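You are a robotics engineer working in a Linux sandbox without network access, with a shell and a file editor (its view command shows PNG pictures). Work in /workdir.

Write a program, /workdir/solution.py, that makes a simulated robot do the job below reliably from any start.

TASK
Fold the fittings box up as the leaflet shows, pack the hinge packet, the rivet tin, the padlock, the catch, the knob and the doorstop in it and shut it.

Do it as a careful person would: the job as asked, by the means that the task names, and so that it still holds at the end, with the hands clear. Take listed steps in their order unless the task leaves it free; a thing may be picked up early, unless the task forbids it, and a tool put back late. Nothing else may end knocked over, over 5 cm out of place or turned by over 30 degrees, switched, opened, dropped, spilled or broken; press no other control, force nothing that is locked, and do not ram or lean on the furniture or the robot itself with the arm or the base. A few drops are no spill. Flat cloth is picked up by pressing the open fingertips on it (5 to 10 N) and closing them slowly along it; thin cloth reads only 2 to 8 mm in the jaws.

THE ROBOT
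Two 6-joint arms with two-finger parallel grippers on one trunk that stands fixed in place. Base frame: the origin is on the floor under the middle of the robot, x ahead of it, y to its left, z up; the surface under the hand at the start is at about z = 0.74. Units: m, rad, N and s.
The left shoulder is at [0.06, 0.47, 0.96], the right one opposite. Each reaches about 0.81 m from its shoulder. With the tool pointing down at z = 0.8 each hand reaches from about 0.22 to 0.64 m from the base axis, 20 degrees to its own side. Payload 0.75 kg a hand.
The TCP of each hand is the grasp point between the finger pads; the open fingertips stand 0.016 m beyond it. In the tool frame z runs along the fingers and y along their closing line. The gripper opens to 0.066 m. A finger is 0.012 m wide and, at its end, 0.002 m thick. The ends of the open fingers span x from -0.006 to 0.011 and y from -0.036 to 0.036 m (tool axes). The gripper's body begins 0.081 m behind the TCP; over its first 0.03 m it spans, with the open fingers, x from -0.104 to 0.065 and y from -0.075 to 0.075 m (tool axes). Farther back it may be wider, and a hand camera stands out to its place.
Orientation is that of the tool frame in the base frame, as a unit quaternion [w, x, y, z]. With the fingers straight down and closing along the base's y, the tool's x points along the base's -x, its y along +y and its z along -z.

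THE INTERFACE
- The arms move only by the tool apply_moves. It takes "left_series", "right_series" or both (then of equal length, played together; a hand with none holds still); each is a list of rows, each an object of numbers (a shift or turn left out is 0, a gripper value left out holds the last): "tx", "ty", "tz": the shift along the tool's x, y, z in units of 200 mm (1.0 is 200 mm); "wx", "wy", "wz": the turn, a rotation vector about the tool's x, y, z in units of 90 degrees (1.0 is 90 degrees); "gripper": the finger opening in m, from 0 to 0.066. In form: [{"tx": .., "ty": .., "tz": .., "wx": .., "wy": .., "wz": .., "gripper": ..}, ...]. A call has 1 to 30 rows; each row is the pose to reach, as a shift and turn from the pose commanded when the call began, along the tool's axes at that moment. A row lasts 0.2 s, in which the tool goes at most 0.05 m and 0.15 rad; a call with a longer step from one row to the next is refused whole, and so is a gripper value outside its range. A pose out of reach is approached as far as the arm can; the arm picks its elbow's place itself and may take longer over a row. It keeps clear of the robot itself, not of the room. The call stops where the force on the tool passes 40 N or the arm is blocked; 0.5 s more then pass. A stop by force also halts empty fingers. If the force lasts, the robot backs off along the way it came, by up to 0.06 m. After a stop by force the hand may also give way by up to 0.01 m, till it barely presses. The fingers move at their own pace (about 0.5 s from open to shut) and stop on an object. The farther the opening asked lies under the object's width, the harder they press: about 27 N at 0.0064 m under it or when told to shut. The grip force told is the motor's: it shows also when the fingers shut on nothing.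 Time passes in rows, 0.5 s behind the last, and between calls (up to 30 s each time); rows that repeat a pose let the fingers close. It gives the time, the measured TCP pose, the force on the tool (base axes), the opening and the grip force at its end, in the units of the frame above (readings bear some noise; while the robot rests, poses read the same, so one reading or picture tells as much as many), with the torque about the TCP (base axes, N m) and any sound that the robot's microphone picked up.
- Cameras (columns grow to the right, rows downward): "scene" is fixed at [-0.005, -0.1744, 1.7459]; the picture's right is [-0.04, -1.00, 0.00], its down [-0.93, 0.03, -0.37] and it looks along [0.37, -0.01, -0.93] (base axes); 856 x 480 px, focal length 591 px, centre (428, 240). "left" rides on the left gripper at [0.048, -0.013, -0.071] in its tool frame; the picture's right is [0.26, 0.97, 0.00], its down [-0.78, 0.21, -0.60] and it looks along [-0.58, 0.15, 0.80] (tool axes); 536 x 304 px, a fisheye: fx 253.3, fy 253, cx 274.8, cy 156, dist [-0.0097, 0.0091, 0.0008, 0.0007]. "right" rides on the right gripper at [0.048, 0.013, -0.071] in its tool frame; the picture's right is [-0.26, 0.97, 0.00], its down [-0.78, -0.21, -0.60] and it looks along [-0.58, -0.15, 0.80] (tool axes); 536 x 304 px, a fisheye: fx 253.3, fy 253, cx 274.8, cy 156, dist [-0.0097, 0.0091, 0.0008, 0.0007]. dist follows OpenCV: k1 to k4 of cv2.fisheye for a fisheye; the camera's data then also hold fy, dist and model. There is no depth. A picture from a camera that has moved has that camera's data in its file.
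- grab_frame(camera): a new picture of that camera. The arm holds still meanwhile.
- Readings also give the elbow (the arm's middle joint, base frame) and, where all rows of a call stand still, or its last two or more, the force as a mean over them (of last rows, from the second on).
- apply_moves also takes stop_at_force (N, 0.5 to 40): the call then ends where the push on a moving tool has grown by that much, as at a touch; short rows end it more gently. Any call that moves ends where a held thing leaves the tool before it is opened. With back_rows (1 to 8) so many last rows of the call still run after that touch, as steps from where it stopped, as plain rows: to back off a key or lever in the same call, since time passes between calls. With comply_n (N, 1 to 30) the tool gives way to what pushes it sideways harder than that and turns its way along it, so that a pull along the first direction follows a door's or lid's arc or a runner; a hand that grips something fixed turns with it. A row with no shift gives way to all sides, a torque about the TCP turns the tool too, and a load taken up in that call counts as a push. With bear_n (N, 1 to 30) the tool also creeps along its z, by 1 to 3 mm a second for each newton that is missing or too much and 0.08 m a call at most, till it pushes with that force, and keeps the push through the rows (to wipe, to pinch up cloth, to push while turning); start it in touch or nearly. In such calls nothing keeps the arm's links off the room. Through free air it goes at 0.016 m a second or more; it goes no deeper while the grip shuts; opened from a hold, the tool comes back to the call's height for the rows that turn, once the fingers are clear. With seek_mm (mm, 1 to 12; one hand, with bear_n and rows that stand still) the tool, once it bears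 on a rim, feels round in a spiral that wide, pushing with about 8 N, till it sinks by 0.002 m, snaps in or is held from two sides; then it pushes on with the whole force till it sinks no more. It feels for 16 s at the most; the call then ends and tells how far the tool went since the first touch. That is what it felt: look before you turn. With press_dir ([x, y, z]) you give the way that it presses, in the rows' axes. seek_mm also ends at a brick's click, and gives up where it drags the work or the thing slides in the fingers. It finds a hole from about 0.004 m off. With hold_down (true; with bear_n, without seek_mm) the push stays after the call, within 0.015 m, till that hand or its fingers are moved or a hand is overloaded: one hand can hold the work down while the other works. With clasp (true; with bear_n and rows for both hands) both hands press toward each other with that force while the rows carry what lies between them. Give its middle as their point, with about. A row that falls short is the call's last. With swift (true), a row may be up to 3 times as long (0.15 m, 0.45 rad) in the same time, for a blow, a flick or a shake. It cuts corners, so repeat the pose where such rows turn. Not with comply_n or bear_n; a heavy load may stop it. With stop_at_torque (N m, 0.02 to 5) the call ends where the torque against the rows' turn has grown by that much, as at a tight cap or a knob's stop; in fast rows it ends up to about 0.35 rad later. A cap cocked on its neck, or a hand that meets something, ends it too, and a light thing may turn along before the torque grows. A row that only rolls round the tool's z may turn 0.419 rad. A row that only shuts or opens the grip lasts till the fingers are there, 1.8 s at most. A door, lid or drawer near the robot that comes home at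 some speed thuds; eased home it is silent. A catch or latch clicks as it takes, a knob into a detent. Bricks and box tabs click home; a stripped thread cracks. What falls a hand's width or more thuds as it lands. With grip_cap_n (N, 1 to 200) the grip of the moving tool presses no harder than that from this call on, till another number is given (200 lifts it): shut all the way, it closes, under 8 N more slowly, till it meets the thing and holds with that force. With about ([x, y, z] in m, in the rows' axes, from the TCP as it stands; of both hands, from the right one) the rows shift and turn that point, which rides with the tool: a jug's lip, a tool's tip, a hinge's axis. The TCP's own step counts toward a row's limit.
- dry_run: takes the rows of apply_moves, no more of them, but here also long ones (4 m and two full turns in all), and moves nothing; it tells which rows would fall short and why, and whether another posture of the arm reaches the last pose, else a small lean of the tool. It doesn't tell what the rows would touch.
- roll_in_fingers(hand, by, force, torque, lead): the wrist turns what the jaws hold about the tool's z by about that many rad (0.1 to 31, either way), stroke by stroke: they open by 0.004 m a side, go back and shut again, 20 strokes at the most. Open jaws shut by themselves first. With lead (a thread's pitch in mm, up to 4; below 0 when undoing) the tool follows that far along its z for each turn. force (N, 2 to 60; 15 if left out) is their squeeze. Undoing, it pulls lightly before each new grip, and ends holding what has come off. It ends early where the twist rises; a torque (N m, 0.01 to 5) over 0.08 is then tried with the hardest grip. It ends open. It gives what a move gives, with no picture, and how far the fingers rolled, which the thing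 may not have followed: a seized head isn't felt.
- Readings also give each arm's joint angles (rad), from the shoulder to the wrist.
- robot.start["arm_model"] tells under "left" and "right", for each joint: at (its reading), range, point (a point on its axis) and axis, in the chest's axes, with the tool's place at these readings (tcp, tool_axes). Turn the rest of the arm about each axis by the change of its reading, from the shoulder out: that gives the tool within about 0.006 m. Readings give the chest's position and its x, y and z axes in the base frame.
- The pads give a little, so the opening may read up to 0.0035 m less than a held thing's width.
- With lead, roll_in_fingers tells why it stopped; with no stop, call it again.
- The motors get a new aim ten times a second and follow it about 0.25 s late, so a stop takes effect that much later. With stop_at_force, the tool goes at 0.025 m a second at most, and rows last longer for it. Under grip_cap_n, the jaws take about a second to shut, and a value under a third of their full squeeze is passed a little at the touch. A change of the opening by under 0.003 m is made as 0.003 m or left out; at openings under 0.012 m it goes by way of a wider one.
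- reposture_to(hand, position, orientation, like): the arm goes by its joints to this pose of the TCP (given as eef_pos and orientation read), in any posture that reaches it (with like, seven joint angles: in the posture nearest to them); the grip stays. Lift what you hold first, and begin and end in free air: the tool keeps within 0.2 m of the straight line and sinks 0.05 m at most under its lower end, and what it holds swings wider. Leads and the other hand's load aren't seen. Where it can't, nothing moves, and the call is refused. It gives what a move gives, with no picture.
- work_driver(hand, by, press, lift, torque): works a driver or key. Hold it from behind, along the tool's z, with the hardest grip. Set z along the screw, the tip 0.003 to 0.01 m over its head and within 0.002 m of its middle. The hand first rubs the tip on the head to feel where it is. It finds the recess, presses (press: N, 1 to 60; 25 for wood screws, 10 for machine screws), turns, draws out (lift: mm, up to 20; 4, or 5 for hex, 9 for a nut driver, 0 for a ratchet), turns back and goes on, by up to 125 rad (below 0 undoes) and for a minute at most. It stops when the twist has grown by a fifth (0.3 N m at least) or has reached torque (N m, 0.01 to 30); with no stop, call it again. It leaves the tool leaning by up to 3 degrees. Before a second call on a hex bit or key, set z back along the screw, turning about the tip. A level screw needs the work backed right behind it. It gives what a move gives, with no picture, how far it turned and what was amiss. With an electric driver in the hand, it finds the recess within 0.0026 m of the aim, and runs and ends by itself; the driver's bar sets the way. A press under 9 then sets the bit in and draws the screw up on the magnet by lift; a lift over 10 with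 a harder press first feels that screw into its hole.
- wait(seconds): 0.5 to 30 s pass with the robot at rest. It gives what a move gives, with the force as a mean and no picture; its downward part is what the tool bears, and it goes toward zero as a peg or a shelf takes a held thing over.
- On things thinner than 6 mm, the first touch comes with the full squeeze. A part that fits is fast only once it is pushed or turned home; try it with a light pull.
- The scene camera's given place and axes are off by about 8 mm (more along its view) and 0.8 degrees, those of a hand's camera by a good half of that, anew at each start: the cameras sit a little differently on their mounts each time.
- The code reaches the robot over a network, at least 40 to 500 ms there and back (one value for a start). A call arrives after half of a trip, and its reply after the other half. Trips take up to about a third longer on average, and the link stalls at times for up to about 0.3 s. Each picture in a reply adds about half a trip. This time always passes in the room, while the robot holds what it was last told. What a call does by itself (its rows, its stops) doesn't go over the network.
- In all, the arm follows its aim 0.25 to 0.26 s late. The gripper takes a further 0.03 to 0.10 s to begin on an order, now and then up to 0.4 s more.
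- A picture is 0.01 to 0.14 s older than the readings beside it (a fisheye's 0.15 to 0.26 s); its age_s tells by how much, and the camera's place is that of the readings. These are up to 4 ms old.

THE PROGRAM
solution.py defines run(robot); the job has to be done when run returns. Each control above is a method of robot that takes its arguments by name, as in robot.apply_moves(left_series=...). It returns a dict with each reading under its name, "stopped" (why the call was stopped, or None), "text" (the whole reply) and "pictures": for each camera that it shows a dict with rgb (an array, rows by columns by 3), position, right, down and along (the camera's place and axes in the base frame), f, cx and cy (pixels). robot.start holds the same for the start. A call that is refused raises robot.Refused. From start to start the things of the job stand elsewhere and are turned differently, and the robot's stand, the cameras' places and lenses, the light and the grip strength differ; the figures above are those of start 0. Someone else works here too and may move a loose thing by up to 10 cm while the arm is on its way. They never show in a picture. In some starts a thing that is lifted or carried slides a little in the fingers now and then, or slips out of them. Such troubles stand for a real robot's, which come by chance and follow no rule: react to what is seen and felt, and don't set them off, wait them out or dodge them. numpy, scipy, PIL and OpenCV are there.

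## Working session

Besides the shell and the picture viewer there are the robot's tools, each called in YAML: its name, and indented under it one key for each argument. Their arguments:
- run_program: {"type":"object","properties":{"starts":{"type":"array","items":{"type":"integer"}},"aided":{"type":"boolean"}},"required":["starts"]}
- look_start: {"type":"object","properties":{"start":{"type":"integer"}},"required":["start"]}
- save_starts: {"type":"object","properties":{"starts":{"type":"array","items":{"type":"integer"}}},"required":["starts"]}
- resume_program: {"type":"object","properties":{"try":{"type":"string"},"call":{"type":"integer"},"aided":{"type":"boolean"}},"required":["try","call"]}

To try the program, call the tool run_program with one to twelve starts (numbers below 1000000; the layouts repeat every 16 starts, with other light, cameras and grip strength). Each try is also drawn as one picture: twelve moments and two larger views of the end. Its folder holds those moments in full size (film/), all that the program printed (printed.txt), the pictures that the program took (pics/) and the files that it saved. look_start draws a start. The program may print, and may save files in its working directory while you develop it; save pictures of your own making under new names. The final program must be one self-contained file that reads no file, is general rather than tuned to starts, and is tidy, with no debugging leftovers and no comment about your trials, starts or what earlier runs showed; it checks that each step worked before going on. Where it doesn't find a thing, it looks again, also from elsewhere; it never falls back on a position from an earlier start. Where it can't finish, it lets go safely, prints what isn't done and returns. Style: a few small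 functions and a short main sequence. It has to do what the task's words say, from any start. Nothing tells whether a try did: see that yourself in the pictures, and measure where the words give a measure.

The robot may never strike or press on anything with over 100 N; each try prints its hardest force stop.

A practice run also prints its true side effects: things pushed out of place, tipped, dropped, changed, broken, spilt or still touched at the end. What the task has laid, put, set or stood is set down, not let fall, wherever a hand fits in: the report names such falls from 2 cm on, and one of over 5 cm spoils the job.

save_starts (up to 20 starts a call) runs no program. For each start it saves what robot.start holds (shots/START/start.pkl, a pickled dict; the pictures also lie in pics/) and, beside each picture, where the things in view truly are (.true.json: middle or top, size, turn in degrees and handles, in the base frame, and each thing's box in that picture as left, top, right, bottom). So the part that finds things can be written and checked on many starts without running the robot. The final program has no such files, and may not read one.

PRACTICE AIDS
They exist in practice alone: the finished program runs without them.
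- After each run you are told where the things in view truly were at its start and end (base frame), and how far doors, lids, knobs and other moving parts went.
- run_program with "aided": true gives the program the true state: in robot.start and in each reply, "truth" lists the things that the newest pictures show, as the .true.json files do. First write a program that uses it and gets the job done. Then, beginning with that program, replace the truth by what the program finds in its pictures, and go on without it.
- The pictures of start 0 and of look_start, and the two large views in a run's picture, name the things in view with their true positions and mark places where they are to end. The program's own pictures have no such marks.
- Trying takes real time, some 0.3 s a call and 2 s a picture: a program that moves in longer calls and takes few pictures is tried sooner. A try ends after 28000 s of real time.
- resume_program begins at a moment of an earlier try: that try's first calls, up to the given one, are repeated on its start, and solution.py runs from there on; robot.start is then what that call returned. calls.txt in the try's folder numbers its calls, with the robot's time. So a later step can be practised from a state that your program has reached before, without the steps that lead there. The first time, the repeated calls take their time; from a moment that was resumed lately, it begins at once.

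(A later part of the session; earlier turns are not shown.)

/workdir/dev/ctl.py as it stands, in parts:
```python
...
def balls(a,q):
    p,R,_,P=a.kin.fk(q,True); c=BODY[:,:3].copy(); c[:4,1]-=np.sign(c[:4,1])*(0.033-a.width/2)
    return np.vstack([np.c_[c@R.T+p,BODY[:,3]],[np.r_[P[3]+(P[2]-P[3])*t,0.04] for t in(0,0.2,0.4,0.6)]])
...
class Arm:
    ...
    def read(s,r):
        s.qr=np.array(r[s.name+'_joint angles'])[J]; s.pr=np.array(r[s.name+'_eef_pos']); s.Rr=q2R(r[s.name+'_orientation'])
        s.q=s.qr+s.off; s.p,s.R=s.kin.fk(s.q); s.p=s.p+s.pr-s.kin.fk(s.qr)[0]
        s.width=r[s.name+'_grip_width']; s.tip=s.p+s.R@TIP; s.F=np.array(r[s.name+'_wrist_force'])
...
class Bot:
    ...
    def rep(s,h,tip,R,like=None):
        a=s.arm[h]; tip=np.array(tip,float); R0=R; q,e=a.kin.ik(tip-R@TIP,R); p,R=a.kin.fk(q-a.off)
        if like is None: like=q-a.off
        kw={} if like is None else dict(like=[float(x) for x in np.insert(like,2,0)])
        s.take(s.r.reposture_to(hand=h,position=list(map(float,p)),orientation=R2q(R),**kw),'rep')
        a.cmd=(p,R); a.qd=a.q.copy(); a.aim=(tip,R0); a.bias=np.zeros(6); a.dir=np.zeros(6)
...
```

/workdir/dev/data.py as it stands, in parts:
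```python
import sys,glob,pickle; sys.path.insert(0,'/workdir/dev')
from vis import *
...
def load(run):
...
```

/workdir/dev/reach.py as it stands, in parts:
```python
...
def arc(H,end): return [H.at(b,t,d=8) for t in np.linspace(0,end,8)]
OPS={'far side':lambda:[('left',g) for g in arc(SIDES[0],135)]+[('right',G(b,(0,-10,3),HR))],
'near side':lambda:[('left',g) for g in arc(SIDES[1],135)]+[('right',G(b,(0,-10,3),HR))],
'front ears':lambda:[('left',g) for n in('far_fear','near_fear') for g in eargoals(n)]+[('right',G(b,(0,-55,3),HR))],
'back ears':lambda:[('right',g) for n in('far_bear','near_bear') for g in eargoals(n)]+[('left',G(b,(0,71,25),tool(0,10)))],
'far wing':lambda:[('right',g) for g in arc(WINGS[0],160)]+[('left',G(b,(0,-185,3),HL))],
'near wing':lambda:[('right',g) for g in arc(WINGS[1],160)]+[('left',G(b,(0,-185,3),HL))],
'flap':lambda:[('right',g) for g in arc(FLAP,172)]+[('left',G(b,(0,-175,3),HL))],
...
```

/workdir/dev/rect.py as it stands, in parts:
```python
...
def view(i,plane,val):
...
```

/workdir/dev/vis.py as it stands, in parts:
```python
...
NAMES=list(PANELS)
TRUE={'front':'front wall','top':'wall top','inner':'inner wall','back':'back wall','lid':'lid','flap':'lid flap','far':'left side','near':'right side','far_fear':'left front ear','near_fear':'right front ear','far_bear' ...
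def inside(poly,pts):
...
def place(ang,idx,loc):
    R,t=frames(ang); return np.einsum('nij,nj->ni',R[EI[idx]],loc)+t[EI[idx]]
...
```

View /workdir/tmp/a.png

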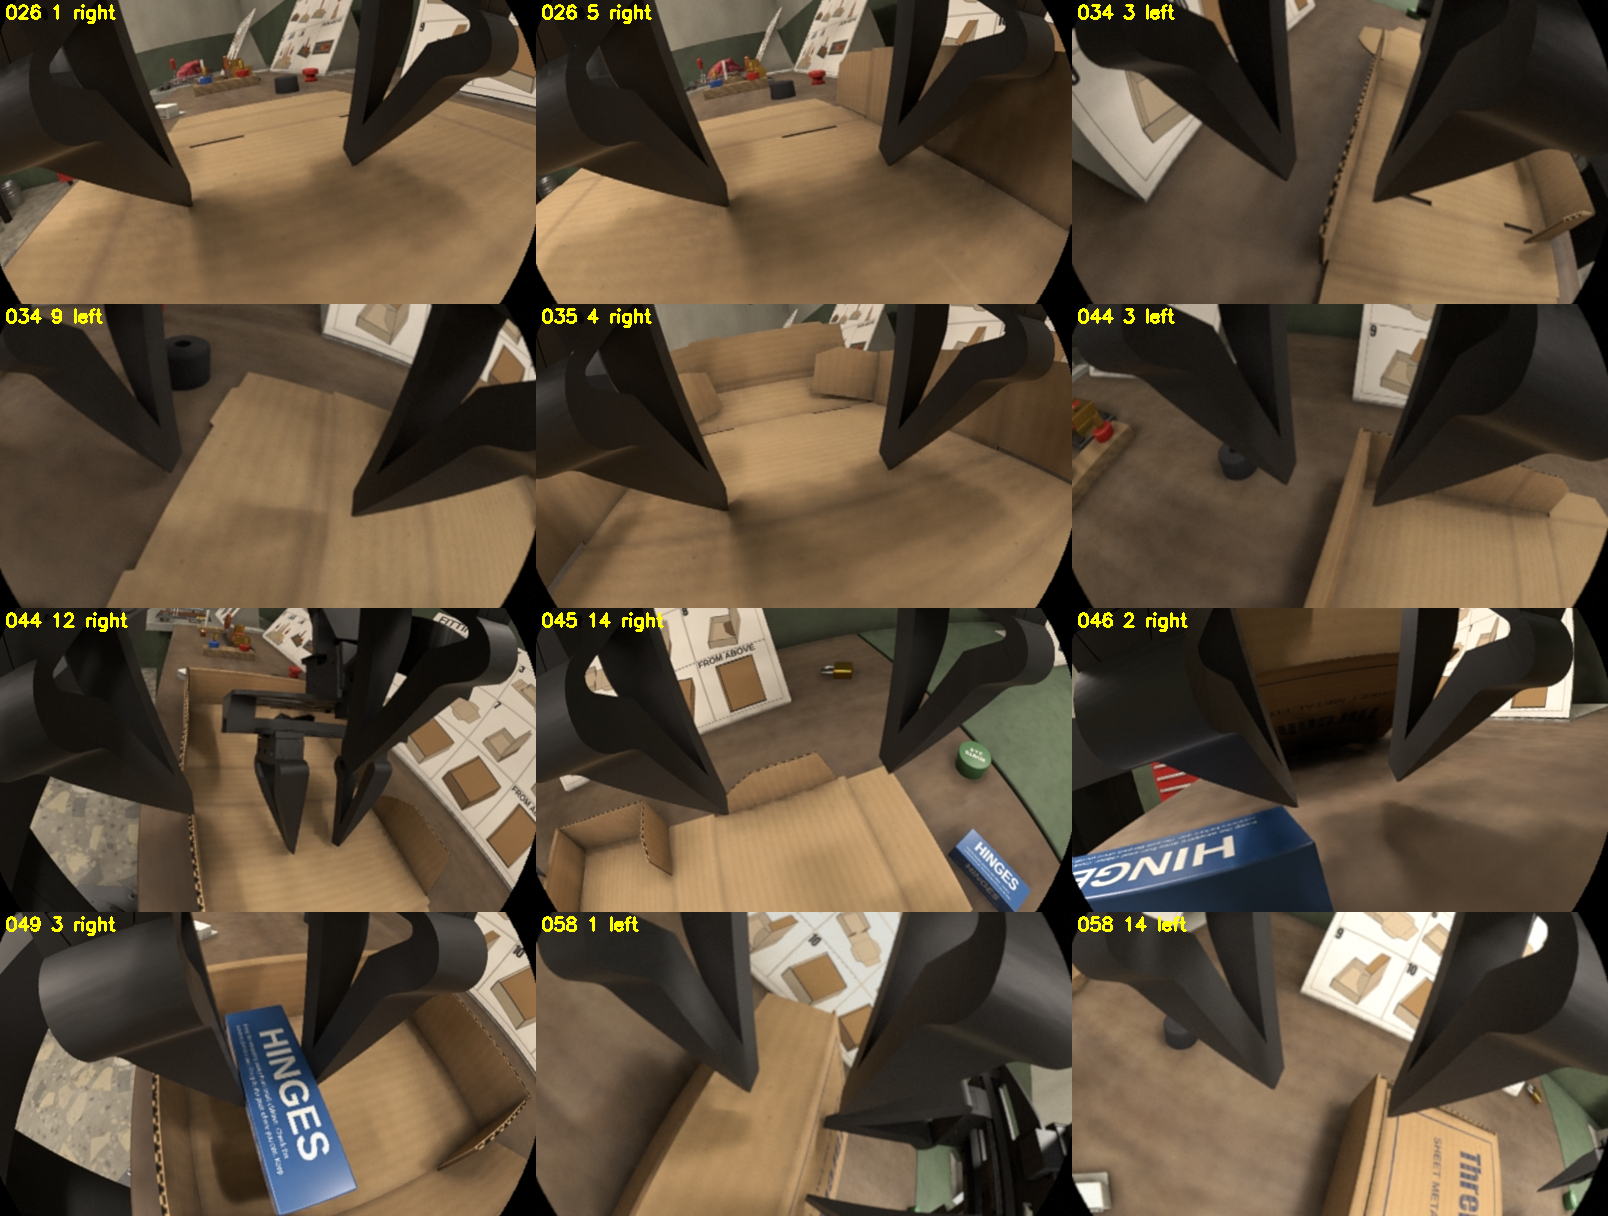

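```bash
cd /workdir; cat > dev/ov.py <<'E'
import sys; sys.path.insert(0,'/workdir/dev')
from data import *
sel=[('026',1),('026',5),('034',3),('034',9),('035',4),('044',3),('044',12),('045',14),('046',2),('049',3),('058',1),('058',14)]
T=[]
for r,i in sel:
    d=load(r)[i]; im=cv2.imread(d['f']); im=cv2.rotate(im,cv2.ROTATE_180); g=cv2.GaussianBlur(im.astype(np.float32),(0,0),0.8)
    c=np.log((g[...,2]+g[...,1])/2+4)-np.log(g[...,0]+4)
    im=cv2.applyColorMap(np.clip(c/0.9*255,0,255).astype(np.uint8),cv2.COLORMAP_TURBO)
    cv2.putText(im,f"{r} {i} {d['h']}",(5,18),0,0.6,(0,255,255),2); T.append(im)
cv2.imwrite('tmp/a.png',np.vstack([np.hstack(T[i:i+3]) for i in range(0,12,3)]))
E
python3 dev/ov.py
```

```text
(no output)
```

View /workdir/tmp/a.png

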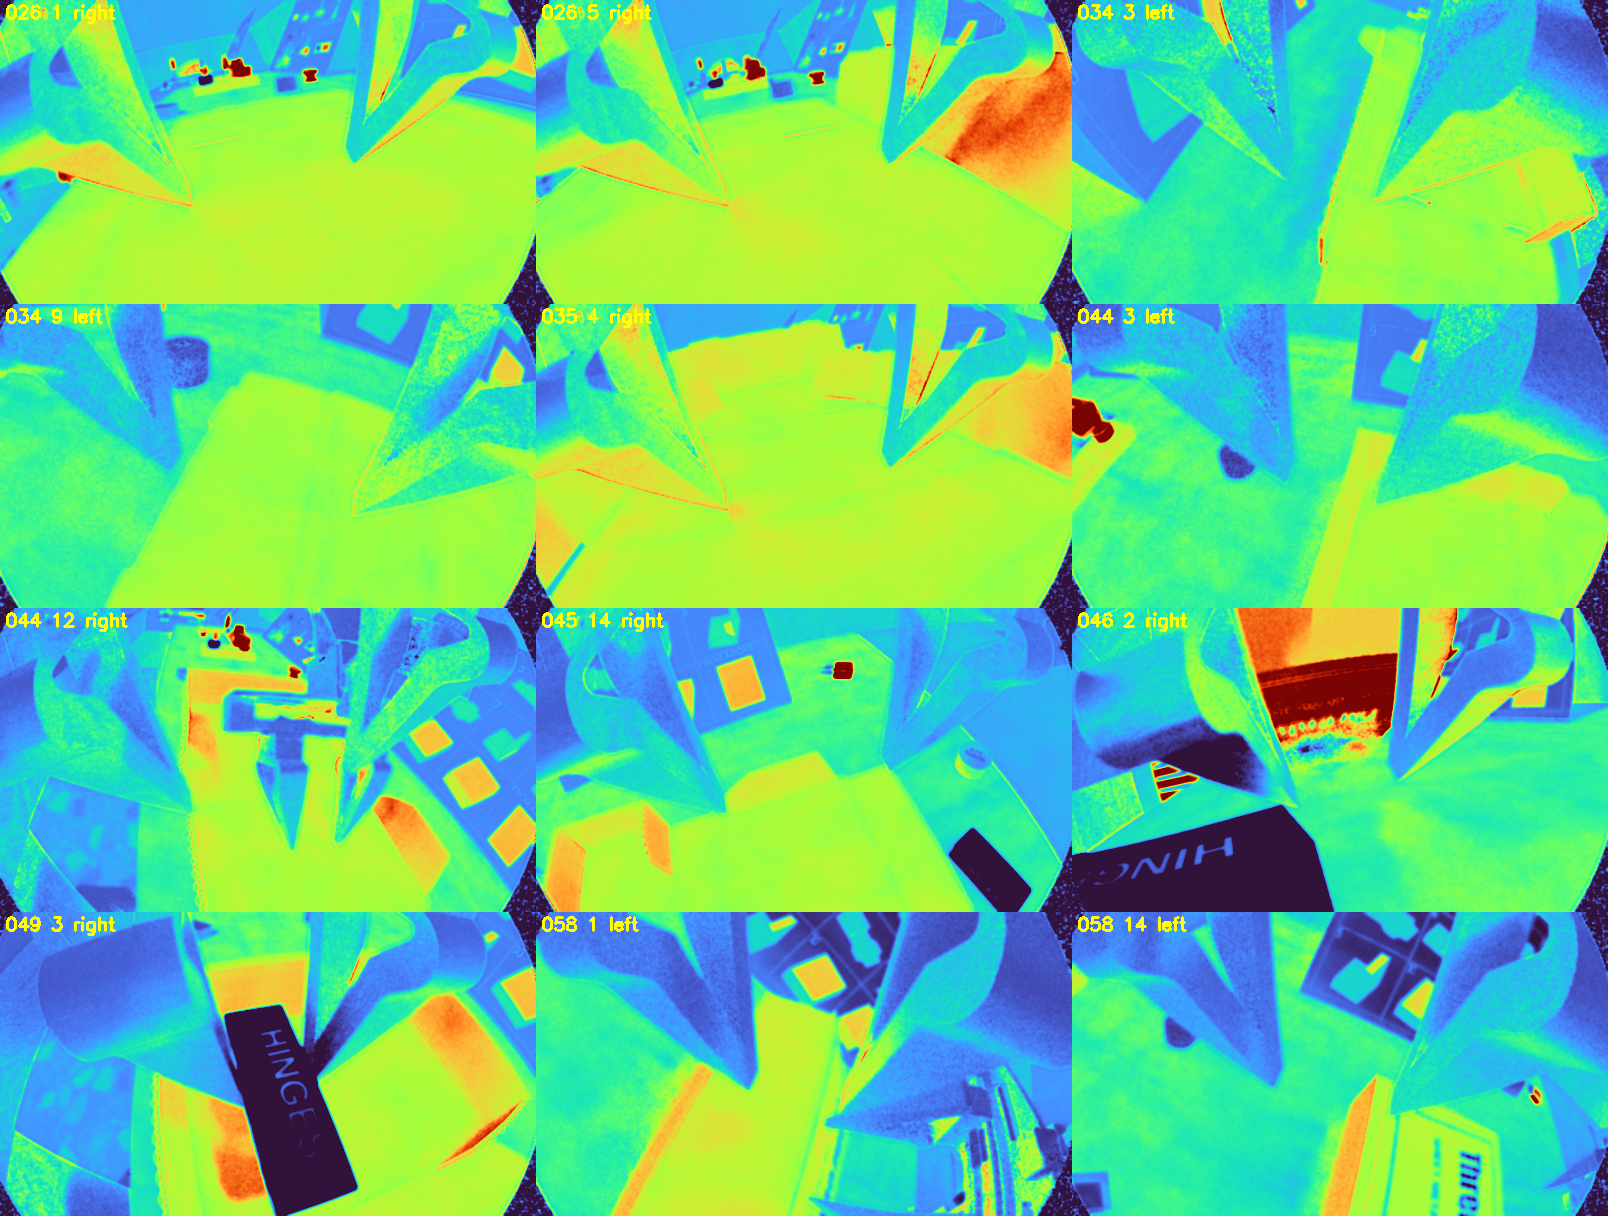

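```bash
mkdir -p /workdir/src; cd /workdir; cat > src/a_geom.py <<'E'
"""Folds the fittings box, packs the six fittings in it and shuts it.

Lengths are in mm, forces in N and angles in degrees (joint angles in rad). The box's own frame has its origin on
the bench under the middle of its base, u toward the far side wall and v toward the front wall.
"""
import re
from collections import namedtuple
from copy import deepcopy
from itertools import product

import cv2
import numpy as np
from numpy.linalg import norm
from scipy.optimize import least_squares
from scipy.spatial import cKDTree
from scipy.spatial.transform import Rotation

BENCH = 740.0


class Failed(Exception):
    """A step could not be done."""


# ---------------------------------------------------------------- geometry

def vec(*values):
    return np.array(values, float)


UP = vec(0, 0, 1)


def unit(v):
    return v / (norm(v, axis=-1, keepdims=True) + 1e-12)


def ramp(x, start, end):
    return float(np.clip((x - start) / (end - start), 0, 1))


def rotation(vector):
    return cv2.Rodrigues(np.asarray(vector, float))[0]


def rotation_vector(R):
    return Rotation.from_matrix(R).as_rotvec()


def about(axis, radians):
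    R, j, k = np.eye(3), (axis + 1) % 3, (axis + 2) % 3
    R[j, j] = R[k, k] = np.cos(radians)
    R[k, j], R[j, k] = np.sin(radians), -np.sin(radians)
    return R


def yawed(degrees):
    return about(2, np.radians(degrees))


def tool(azimuth, lean):
    """Tool axes with the fingers leaning from straight down toward the azimuth and closing across it."""
    return yawed(azimuth) @ about(1, -np.radians(lean)) @ np.diag([-1., 1, -1])


def inside(polygon, points):
    x, y, a, b = points[:, :1], points[:, 1:2], polygon, np.roll(polygon, -1, 0)
    slope = (b[:, 0] - a[:, 0]) / (b[:, 1] - a[:, 1] + 1e-9)
    return (((a[:, 1] > y) != (b[:, 1] > y)) & (x < a[:, 0] + (y - a[:, 1]) * slope)).sum(1) % 2 == 1


E
cat > src/b_box.py <<'E'
# ---------------------------------------------------------------- the box

Panel = namedtuple('Panel', 'parent hinge axis outline')
SKIN = 1.5  # half the card's thickness; the hinges lie half way through it


def mirrored(points, su=1, sv=1):
    return np.array(points, float)[::su * sv] * (su, sv)


def symmetric(*half):
    return np.vstack([half, mirrored(half, -1)])


def make_panels():
    """The blank's panels, each after its parent, with counter-clockwise outlines."""
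    panels = {
        'base': Panel(None, (0, 0), (1, 0), symmetric((96.4, -74.1), (96.4, 74.1))),
        'front': Panel('base', (0, 74.1), (1, 0), symmetric((97.7, 74.1), (97.7, 125.2))),
        'top': Panel('front', (0, 125.2), (1, 0), symmetric((93.7, 125.2), (93.7, 131.9))),
        'inner': Panel('top', (0, 131.9), (1, 0),
                       symmetric((93.7, 131.9), (90.8, 180), (71, 180), (69, 183), (38, 183), (36, 180))),
        'back': Panel('base', (0, -74.1), (-1, 0), symmetric((96.3, -125), (96.3, -74.1))),
        'lid': Panel('back', (0, -125), (-1, 0), symmetric((92.3, -263.3), (92.3, -125))),
        'flap': Panel('lid', (0, -263.3), (-1, 0), symmetric((75.7, -306.1), (87.7, -263.3)))}
    side = [(96.4, -70.7), (147.8, -70.7), (147.8, 70.7), (96.4, 70.7)]
    ear = [(99.4, 70.7), (145.9, 70.7), (145.9, 110), (136, 129.7), (99.4, 129.7)]
    wing = [(92.3, -131), (92.3, -257), (135.5, -241), (135.5, -178), (121, -152.5), (112, -142.5), (101, -134)]
    for s, name in ((1, 'far'), (-1, 'near')):
        panels[name + ' side'] = Panel('base', (96.4 * s, 0), (0, -s), mirrored(side, s))
        panels[name + ' front ear'] = Panel(name + ' side', (0, 70.7), (1, 0), mirrored(ear, s))
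        panels[name + ' back ear'] = Panel(name + ' side', (0, -70.7), (-1, 0), mirrored(ear, s, -1))
        panels[name + ' wing'] = Panel('lid', (92.3 * s, 0), (0, -s), mirrored(wing, s))
    return panels


PANELS = make_panels()
INDEX = {name: i for i, name in enumerate(PANELS)}
SLOTS = [mirrored([(35, 65.2), (35, 69.7), (71, 69.7), (71, 65.2)], s) for s in (1, -1)]


def sample_borders(step=4):
    """Points on the panels' borders: place, direction, panel, and the hinge there (0 at a cut edge)."""
    rows = []
    for i, outline in [*enumerate(p.outline for p in PANELS.values()), *((0, slot) for slot in SLOTS)]:
        for a, b in zip(outline, np.roll(outline, -1, 0)):
            n, t = int(norm(b - a) / step), unit(b - a)
            points = a + np.outer((np.arange(n) + 0.5) / max(n, 1), b - a)
            hinge = np.zeros(n)
            for k, other in enumerate(PANELS.values()):
                hinge[inside(other.outline, points + 0.3 * vec(t[1], -t[0])) & (k != i)] = max(i, k)
            rows += [(*p, 0, *t, 0, i, h) for p, h in zip(points, hinge) if n > 1]
    rows = np.array(rows)
    return rows[:, :3], rows[:, 3:6], rows[:, 6].astype(int), rows[:, 7].astype(int)


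BORDER, BORDER_DIR, BORDER_PANEL, BORDER_HINGE = sample_borders()
GRID = vec(*product(range(-145, 150, 10), range(-303, 190, 10), [0]))
FACES = [GRID[inside(p.outline, GRID)] for p in PANELS.values()]


class Box:
    """Where the box lies, and how far each of its hinges is bent."""

    def __init__(self, x, y, yaw=0, angles=None):
        self.place, self.angles = vec(x, y, yaw), dict(angles or {})

    @property
    def axes(self):
        return yawed(self.place[2])

    def point(self, p):
        return vec(*self.place[:2], BENCH) + np.asarray(p, float) @ self.axes.T

    def local(self, p):
        return (p - vec(*self.place[:2], BENCH)) @ self.axes

    def angle(self, name):
        return self.angles.get(name, 0)

    def frames(self, bent=None):
        """Each panel's axes and origin in the box's frame, with some hinges bent otherwise if asked."""
        angles, R, t = {**self.angles, **(bent or {})}, [np.eye(3)], [UP * SKIN]
        for name, panel in list(PANELS.items())[1:]:
            turn = rotation(vec(*panel.axis, 0) * np.radians(angles.get(name, 0)))
            hinge, k = vec(*panel.hinge, 0), INDEX[panel.parent]
            R.append(R[k] @ turn)
            t.append(t[k] + R[k] @ (hinge - turn @ hinge))
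        return np.array(R), np.array(t)

    def on(self, panel, p, bent=None):
        """Where a point of the flat blank has got to with its panel, and that panel's axes."""
        R, t = self.frames(bent)
        return R[INDEX[panel]] @ vec(*p) + t[INDEX[panel]], R[INDEX[panel]]

    def carry(self, panels, points):
        R, t = self.frames()
        return self.point(np.einsum('nij,nj->ni', R[panels], points) + t[panels])

    def surface(self):
        panels = np.concatenate([BORDER_PANEL] + [[i] * len(face) for i, face in enumerate(FACES)]).astype(int)
        return self.carry(panels, np.vstack([BORDER] + FACES))

    def edges(self, eye):
        """The border points that an eye sees: their numbers, their places on the panels, and which are outline."""
        R, t = self.frames()
        eye = self.local(eye)
        eyes = np.einsum('kji,kj->ki', R, eye - t)
        sight = unit(eyes[BORDER_PANEL] - BORDER)
        outward = np.cross(BORDER_DIR, UP)
        away = unit(np.cross(BORDER_DIR, sight)) * np.sign(sight[:, 2:])
        bends = np.abs([90] + [self.angle(name) for name in list(PANELS)[1:]])[BORDER_HINGE]
        found = []
        for outline, face in ((False, np.sign(sight[:, 2])), (True, np.sign(away[:, 2]))):
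            ids = np.flatnonzero((bends > 35) & (outline | (np.abs(sight[:, 2]) > 0.12)))
            places = BORDER[ids] + np.outer(face[ids] * SKIN, UP)
            panel = BORDER_PANEL[ids]
            probes = np.einsum('nij,nj->ni', R[panel], places + (away[ids] if outline else -outward[ids])) + t[panel]
            clear = np.ones(len(ids), bool)
            for k, other in enumerate(PANELS.values()):
                p, level = (probes - t[k]) @ R[k], SKIN * np.sign(eyes[k, 2])
                behind = (p[:, 2] - level) * np.sign(level) < -0.5
                hits = p + (eyes[k] - p) * ((level - p[:, 2]) / (eyes[k, 2] - p[:, 2] + 1e-9))[:, None]
                test = np.flatnonzero(clear & (panel != k) & (behind | (outline & (abs(p[:, 2]) < abs(eyes[k, 2])))))
                clear[test[inside(other.outline, hits[test])]] = False
            found.append((ids[clear], places[clear], np.full(clear.sum(), outline)))
        return [np.concatenate(part) for part in zip(*found)]


E
cat > src/c_view.py <<'E'
# ---------------------------------------------------------------- pictures

FINGER = vec((7, -0.5, 18), (7, 4, 18), (12, -0.5, -60), (13, 27, -30), (16, 44, -45), (16, 46, -75))


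class View:
    """A picture, the camera that took it, and which of its pixels the robot doesn't hide."""

    def __init__(self, picture, position=None, axes=None):
        u, _, v = np.linalg.svd(vec(picture['right'], picture['down'], picture['along']).T)
        self.axes = u @ v if axes is None else axes
        self.position = 1000 * vec(*picture['position']) if position is None else position
        self.focal = vec(picture['f'], picture.get('fy', picture['f']))
        self.centre = vec(picture['cx'], picture['cy']) - 0.5
        self.fisheye = picture.get('dist')
        self.rgb = np.asarray(picture['rgb'], np.float32)
        red, green, blue = cv2.split(cv2.GaussianBlur(self.rgb, (0, 0), 0.7))
        self.bright = np.log(0.55 * red + 0.45 * green + 12)
        self.tan = np.log((red + green + 16) / (2 * blue + 16))
        self.free = np.ones(red.shape, np.uint8)
        if self.fisheye is not None:
            rows, columns = np.indices(red.shape)
            self.free[np.hypot(columns - self.centre[0], rows - self.centre[1]) > 1.04 * self.focal[0]] = 0

    def stretch(self, angle):
        return 1 + sum(k * angle ** (2 * i + 2) for i, k in enumerate(self.fisheye))

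    def pixels(self, points, error=np.zeros(6)):
        p = (points - self.position - error[:3]) @ self.axes @ rotation(error[3:])
        if self.fisheye is None:
            return p[..., :2] / np.maximum(p[..., 2:], 1) * self.focal + self.centre
        angle = np.arctan2(norm(p[..., :2], axis=-1, keepdims=True), p[..., 2:])
        return unit(p[..., :2]) * angle * self.stretch(angle) * self.focal + self.centre

    def rays(self, pixels):
        m = (np.asarray(pixels, float) - self.centre) / self.focal
        radius = norm(m, axis=-1, keepdims=True)
        angle = np.arctan(radius) if self.fisheye is None else radius / self.stretch(radius / self.stretch(radius))
        return np.concatenate([unit(m) * np.sin(angle), np.cos(angle)], -1) @ self.axes.T

    def on_level(self, pixels, z):
        rays = self.rays(pixels)
        return self.position + rays * (z - self.position[2]) / np.minimum(rays[..., 2:], -1e-3)

    @staticmethod
    def sample(image, pixels, mode=cv2.INTER_LINEAR):
        grid = pixels.astype(np.float32).reshape(len(pixels), -1, 2)
        return cv2.remap(image, grid, None, mode).reshape(pixels.shape[:-1] + image.shape[2:])

    def shows(self, pixels):
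        return self.sample(self.free, pixels, cv2.INTER_NEAREST) > 0

    def hull(self, points):
        return cv2.convexHull(np.clip(self.pixels(points), -3000, 3000).round().astype(np.int32))

    def hide(self, points):
        cv2.fillConvexPoly(self.free, self.hull(points), 0)

    def hide_fingers(self, position, axes, width):
        for side in (1, -1):
            corners = (np.vstack([FINGER, FINGER * (-1, 1, 1)]) + (0, width / 2, 0)) * (1, side, 1)
            self.hide(position + np.vstack([corners, *((corners + c) / 2 for c in corners)]) @ axes.T)

    def hide_balls(self, balls):
        ring = vec(*((np.cos(a), np.sin(a)) for a in np.arange(0, 6.2, 0.5)))
        for *centre, radius in balls:
            sight = unit(centre - self.position)
            if sight @ self.axes[:, 2] > 0.3:
                across = unit(np.cross(sight, self.axes[:, 0]))
                self.hide(centre + 1.15 * radius * ring @ vec(across, np.cross(sight, across)))

    def steps(self, pixels, normals, reach, outline, level):
        """Offsets and strengths of the edges across each point: the card's tan ends, or the brightness changes."""
        offsets = np.arange(-reach - 2, reach + 2.01, 0.5)
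        grid = pixels[:, None] + normals[:, None] * offsets[:, None]
        along, seen = normals[:, None, ::-1] * (-1.2, 1.2), self.shows(grid)

        def fall(image):
            v = sum(self.sample(image, grid + along * d) for d in (-1, 0, 1)) / 3
            return (v[:, 2:-6] + v[:, 3:-5] - v[:, 5:-3] - v[:, 6:-2]) / 2
        light = fall(self.bright)
        s = np.where(outline[:, None], 2 * fall(self.tan), np.where(level[:, None], light, 0.7 * np.abs(light)))
        seen = seen[:, :-8] & seen[:, 8:]
        a, b, c = s[:, :-2], s[:, 1:-1], s[:, 2:]
        peak = (b >= a) & (b > c) & (b > 0.035) & seen[:, :-2] & seen[:, 2:]
        where = offsets[5:-5] + 0.25 * (a - c) / np.minimum(a - 2 * b + c, -1e-6)
        return np.where(peak, where, 0), np.where(peak, np.minimum(b / 0.2, 1), 0)


Fit = namedtuple('Fit', 'box cameras spread score share')


def fit_box(box, views, shift=4, hinges=None, camera=(0.7, 0.004), scales=(6, 4, 2.5, 1.5, 1)):
    """Fits the box's place, some of its hinges and the cameras' errors to the edges in the pictures.

    shift, hinges and camera tell how unsure each is; scales are the pixel distances over which edges attract.
    """
    hinges = hinges or {}
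    own = 3 + len(hinges)
    sigma = np.r_[shift, shift, shift / 3, list(hinges.values()), np.tile(np.repeat(camera, 3), len(views))]

    def state(x):
        x = x * sigma
        bent = {name: box.angle(name) + change for name, change in zip(hinges, x[3:])}
        return Box(*box.place + x[:3], {**box.angles, **bent}), x[own:].reshape(-1, 6)

    def measure(k, view, x, scale):
        now, errors = state(x)
        ids, places, outline = now.edges(view.position + errors[k, :3])
        keep = view.shows(view.pixels(now.carry(BORDER_PANEL[ids], places), errors[k]))
        ids, places, outline = ids[keep], places[keep], outline[keep]
        if not len(ids):
            return np.zeros((0, len(x))), *np.zeros((2, 0, 4 * int(2 * scale + 2) - 1)), np.zeros(0)

        def project(x, nudge=0):
            moved, errors = state(x)
            return view.pixels(moved.carry(BORDER_PANEL[ids], places + nudge), errors[k])
        pixels = project(x)
        along = project(x, 0.1 * BORDER_DIR[ids]) - pixels
        normals = unit(along[:, ::-1] * (1, -1))
        normals *= np.sign(((project(x, 0.1 * np.cross(BORDER_DIR[ids], UP)) - pixels) * normals).sum(1))[:, None]
        slopes = np.zeros((len(ids), len(x)))
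        for j in [*range(own), *range(own + 6 * k, own + 6 * k + 6)]:
            slopes[:, j] = ((project(x + 1e-3 * np.eye(len(x))[j]) - pixels) * normals).sum(1) * 1e3
        level = (now.frames()[0][BORDER_PANEL[ids], 2, 2] > 0.97) & (BORDER_HINGE[ids] == 0)
        weights = np.minimum(norm(along, axis=1) * 13, 1) * np.where(outline, 0.5, 1)
        return slopes, *view.steps(pixels, normals, int(2 * scale + 2), outline, level), weights

    x = np.zeros(len(sigma))
    for scale in scales:
        slopes, offsets, strengths, weights = map(np.concatenate, zip(*(
            measure(k, view, x, scale) for k, view in enumerate(views))))
        change = np.zeros(len(x))
        for _ in range(5):
            pull = strengths ** 2 * np.exp(-0.5 * ((offsets - (slopes @ change)[:, None]) / scale) ** 2)
            total = pull.sum(1)
            match = total / (total + 0.25)
            trust = match * weights / (2 * scale ** 2)
            information = slopes.T @ (slopes * trust[:, None]) + np.eye(len(x))
            change = np.linalg.solve(information, slopes.T @ (trust * (pull * offsets).sum(1) / (total + 1e-9)) - x)
        x = x + change
    spread = np.linalg.inv(information) * np.outer(sigma, sigma)
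    return Fit(*state(x), spread, (match - 0.15) @ weights - x @ x / 2, match @ weights / (weights.sum() + 5))


E
cat > dev/lib.py <<'E'
import glob,json,pickle,sys,time
exec(''.join(open(f).read() for f in sorted(glob.glob('/workdir/src/[a-z]_*.py'))))
np.set_printoptions(suppress=True,linewidth=200,precision=2)
TRUE={'front':'front wall','top':'wall top','inner':'inner wall','back':'back wall','lid':'lid','flap':'lid flap','far side':'left side','near side':'right side','far front ear':'left front ear','near front ear':'right front ear','far back ear':'left back ear','near back ear':'right back ear','far wing':'left lid wing','near wing':'right lid wing'}
def loadpic(f):
    d=json.load(open(f[:-3]+'json')); d['rgb']=cv2.imread(f)[...,::-1].copy(); return d
def overlay(view,box,err=np.zeros(6),k=1,mask=True):
    im=np.clip(255*(view.rgb[...,::-1]/255)**0.8,0,255).astype(np.uint8)
    if mask: im[view.free==0,0]=140
    im=cv2.resize(im,None,fx=k,fy=k,interpolation=cv2.INTER_CUBIC)
    if box is not None:
        ids,pl,out=box.edges(view.position+err[:3]); px=view.pixels(box.carry(BORDER_PANEL[ids],pl),err)
        for p,o in zip(px,out):
            if abs(p).max()<2000: cv2.circle(im,tuple(((p+0.5)*k-0.5).round().astype(int).tolist()),1 if k>1 else 0,(0,0,255) if o else (0,255,0),-1)
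    return cv2.rotate(im,cv2.ROTATE_180) if view.fisheye is not None else im
def sheet(T,cols,f='/workdir/tmp/a.png'):
    h=max(t.shape[0] for t in T); w=max(t.shape[1] for t in T); T=[cv2.copyMakeBorder(t,0,h-t.shape[0],0,w-t.shape[1],0) for t in T]
    while len(T)%cols: T.append(T[0]*0)
    cv2.imwrite(f,np.vstack([np.hstack(T[i:i+cols]) for i in range(0,len(T),cols)]))
def label(im,s): cv2.putText(im,s,(5,16),0,0.5,(0,255,255),1); return im
E
cat > dev/old.py <<'E'
import sys; sys.path.insert(0,'/workdir/dev')
import data,ctl,kin,types,pickle
from lib import *
NM={'far':'far side','near':'near side','far_fear':'far front ear','near_fear':'near front ear','far_bear':'far back ear','near_bear':'near back ear','far_wing':'far wing','near_wing':'near wing'}
def oldview(d):
    v=View(loadpic(d['f']),d['p']*1000,d['R']); s=d['state'][d['h']]; v.hide_fingers(s['p']*1000,s['R'],max(0,s['w']*1000))
    o='left' if d['h']=='right' else 'right'; s=d['state'][o]; a=types.SimpleNamespace(kin=kin.Kin(o),width=s['w']); B=ctl.balls(a,s['q'])*1000
    B=np.vstack([B,[np.r_[s['p']*1000+s['R']@vec(0,k*s['w']*500,8),9] for k in(1,-1)]]); v.hide_balls(B)
    return v,Box(d['box'][0]*1000,d['box'][1]*1000,np.degrees(d['box'][2]),{NM.get(k,k):x for k,x in d['ang'].items()})
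E
cat > dev/ov.py <<'E'
from old import *
sel=[('026',1),('026',5),('034',3),('034',9),('035',4),('044',3),('044',12),('045',14),('046',2),('049',3),('058',1),('058',14)]
T=[]
for r,i in sel:
    d=data.load(r)[i]; v,b=oldview(d); t=time.time(); f=fit_box(b,[v]); print(r,i,f.box.place-b.place,np.sqrt(np.diag(f.spread))[:3],round(f.score),round(f.share,2),round(time.time()-t,2))
    T.append(label(overlay(v,f.box,f.cameras[0]),f"{r} {i} {d['h']}"))
sheet(T,3)
E
python3 dev/ov.py
```

```text
026 1 [-0.56  2.15 -0.03] [1.52 1.5  0.56] 64 0.56 0.04
026 5 [ 0.69 -0.29  0.71] [0.93 1.18 0.32] 70 0.49 0.04
034 3 [-1.19  0.14 -0.43] [0.99 0.87 0.25] 68 0.42 0.05
034 9 [-1.67  1.16 -0.06] [1.85 0.83 0.29] 31 0.51 0.04
035 4 [-0.95 -0.6  -0.22] [0.97 0.93 0.31] 82 0.39 0.05
044 3 [ 0.37  1.63 -0.37] [1.21 0.81 0.29] 22 0.25 0.05
044 12 [ 0.67  1.25 -0.71] [1.26 1.08 0.24] 82 0.44 0.05
045 14 [-1.66 -1.02  0.06] [1.23 0.96 0.26] 99 0.39 0.07
046 2 [-0.78  0.02  0.22] [2.22 1.25 0.5 ] -1 0.14 0.05
049 3 [ 0.16  1.46 -0.88] [0.83 0.88 0.32] 36 0.28 0.05
058 1 [-0.84 -2.13 -0.83] [1.36 0.87 0.3 ] 28 0.26 0.05
058 14 [-1.31  1.08 -0.47] [1.27 0.8  0.32] 91 0.48 0.06
```

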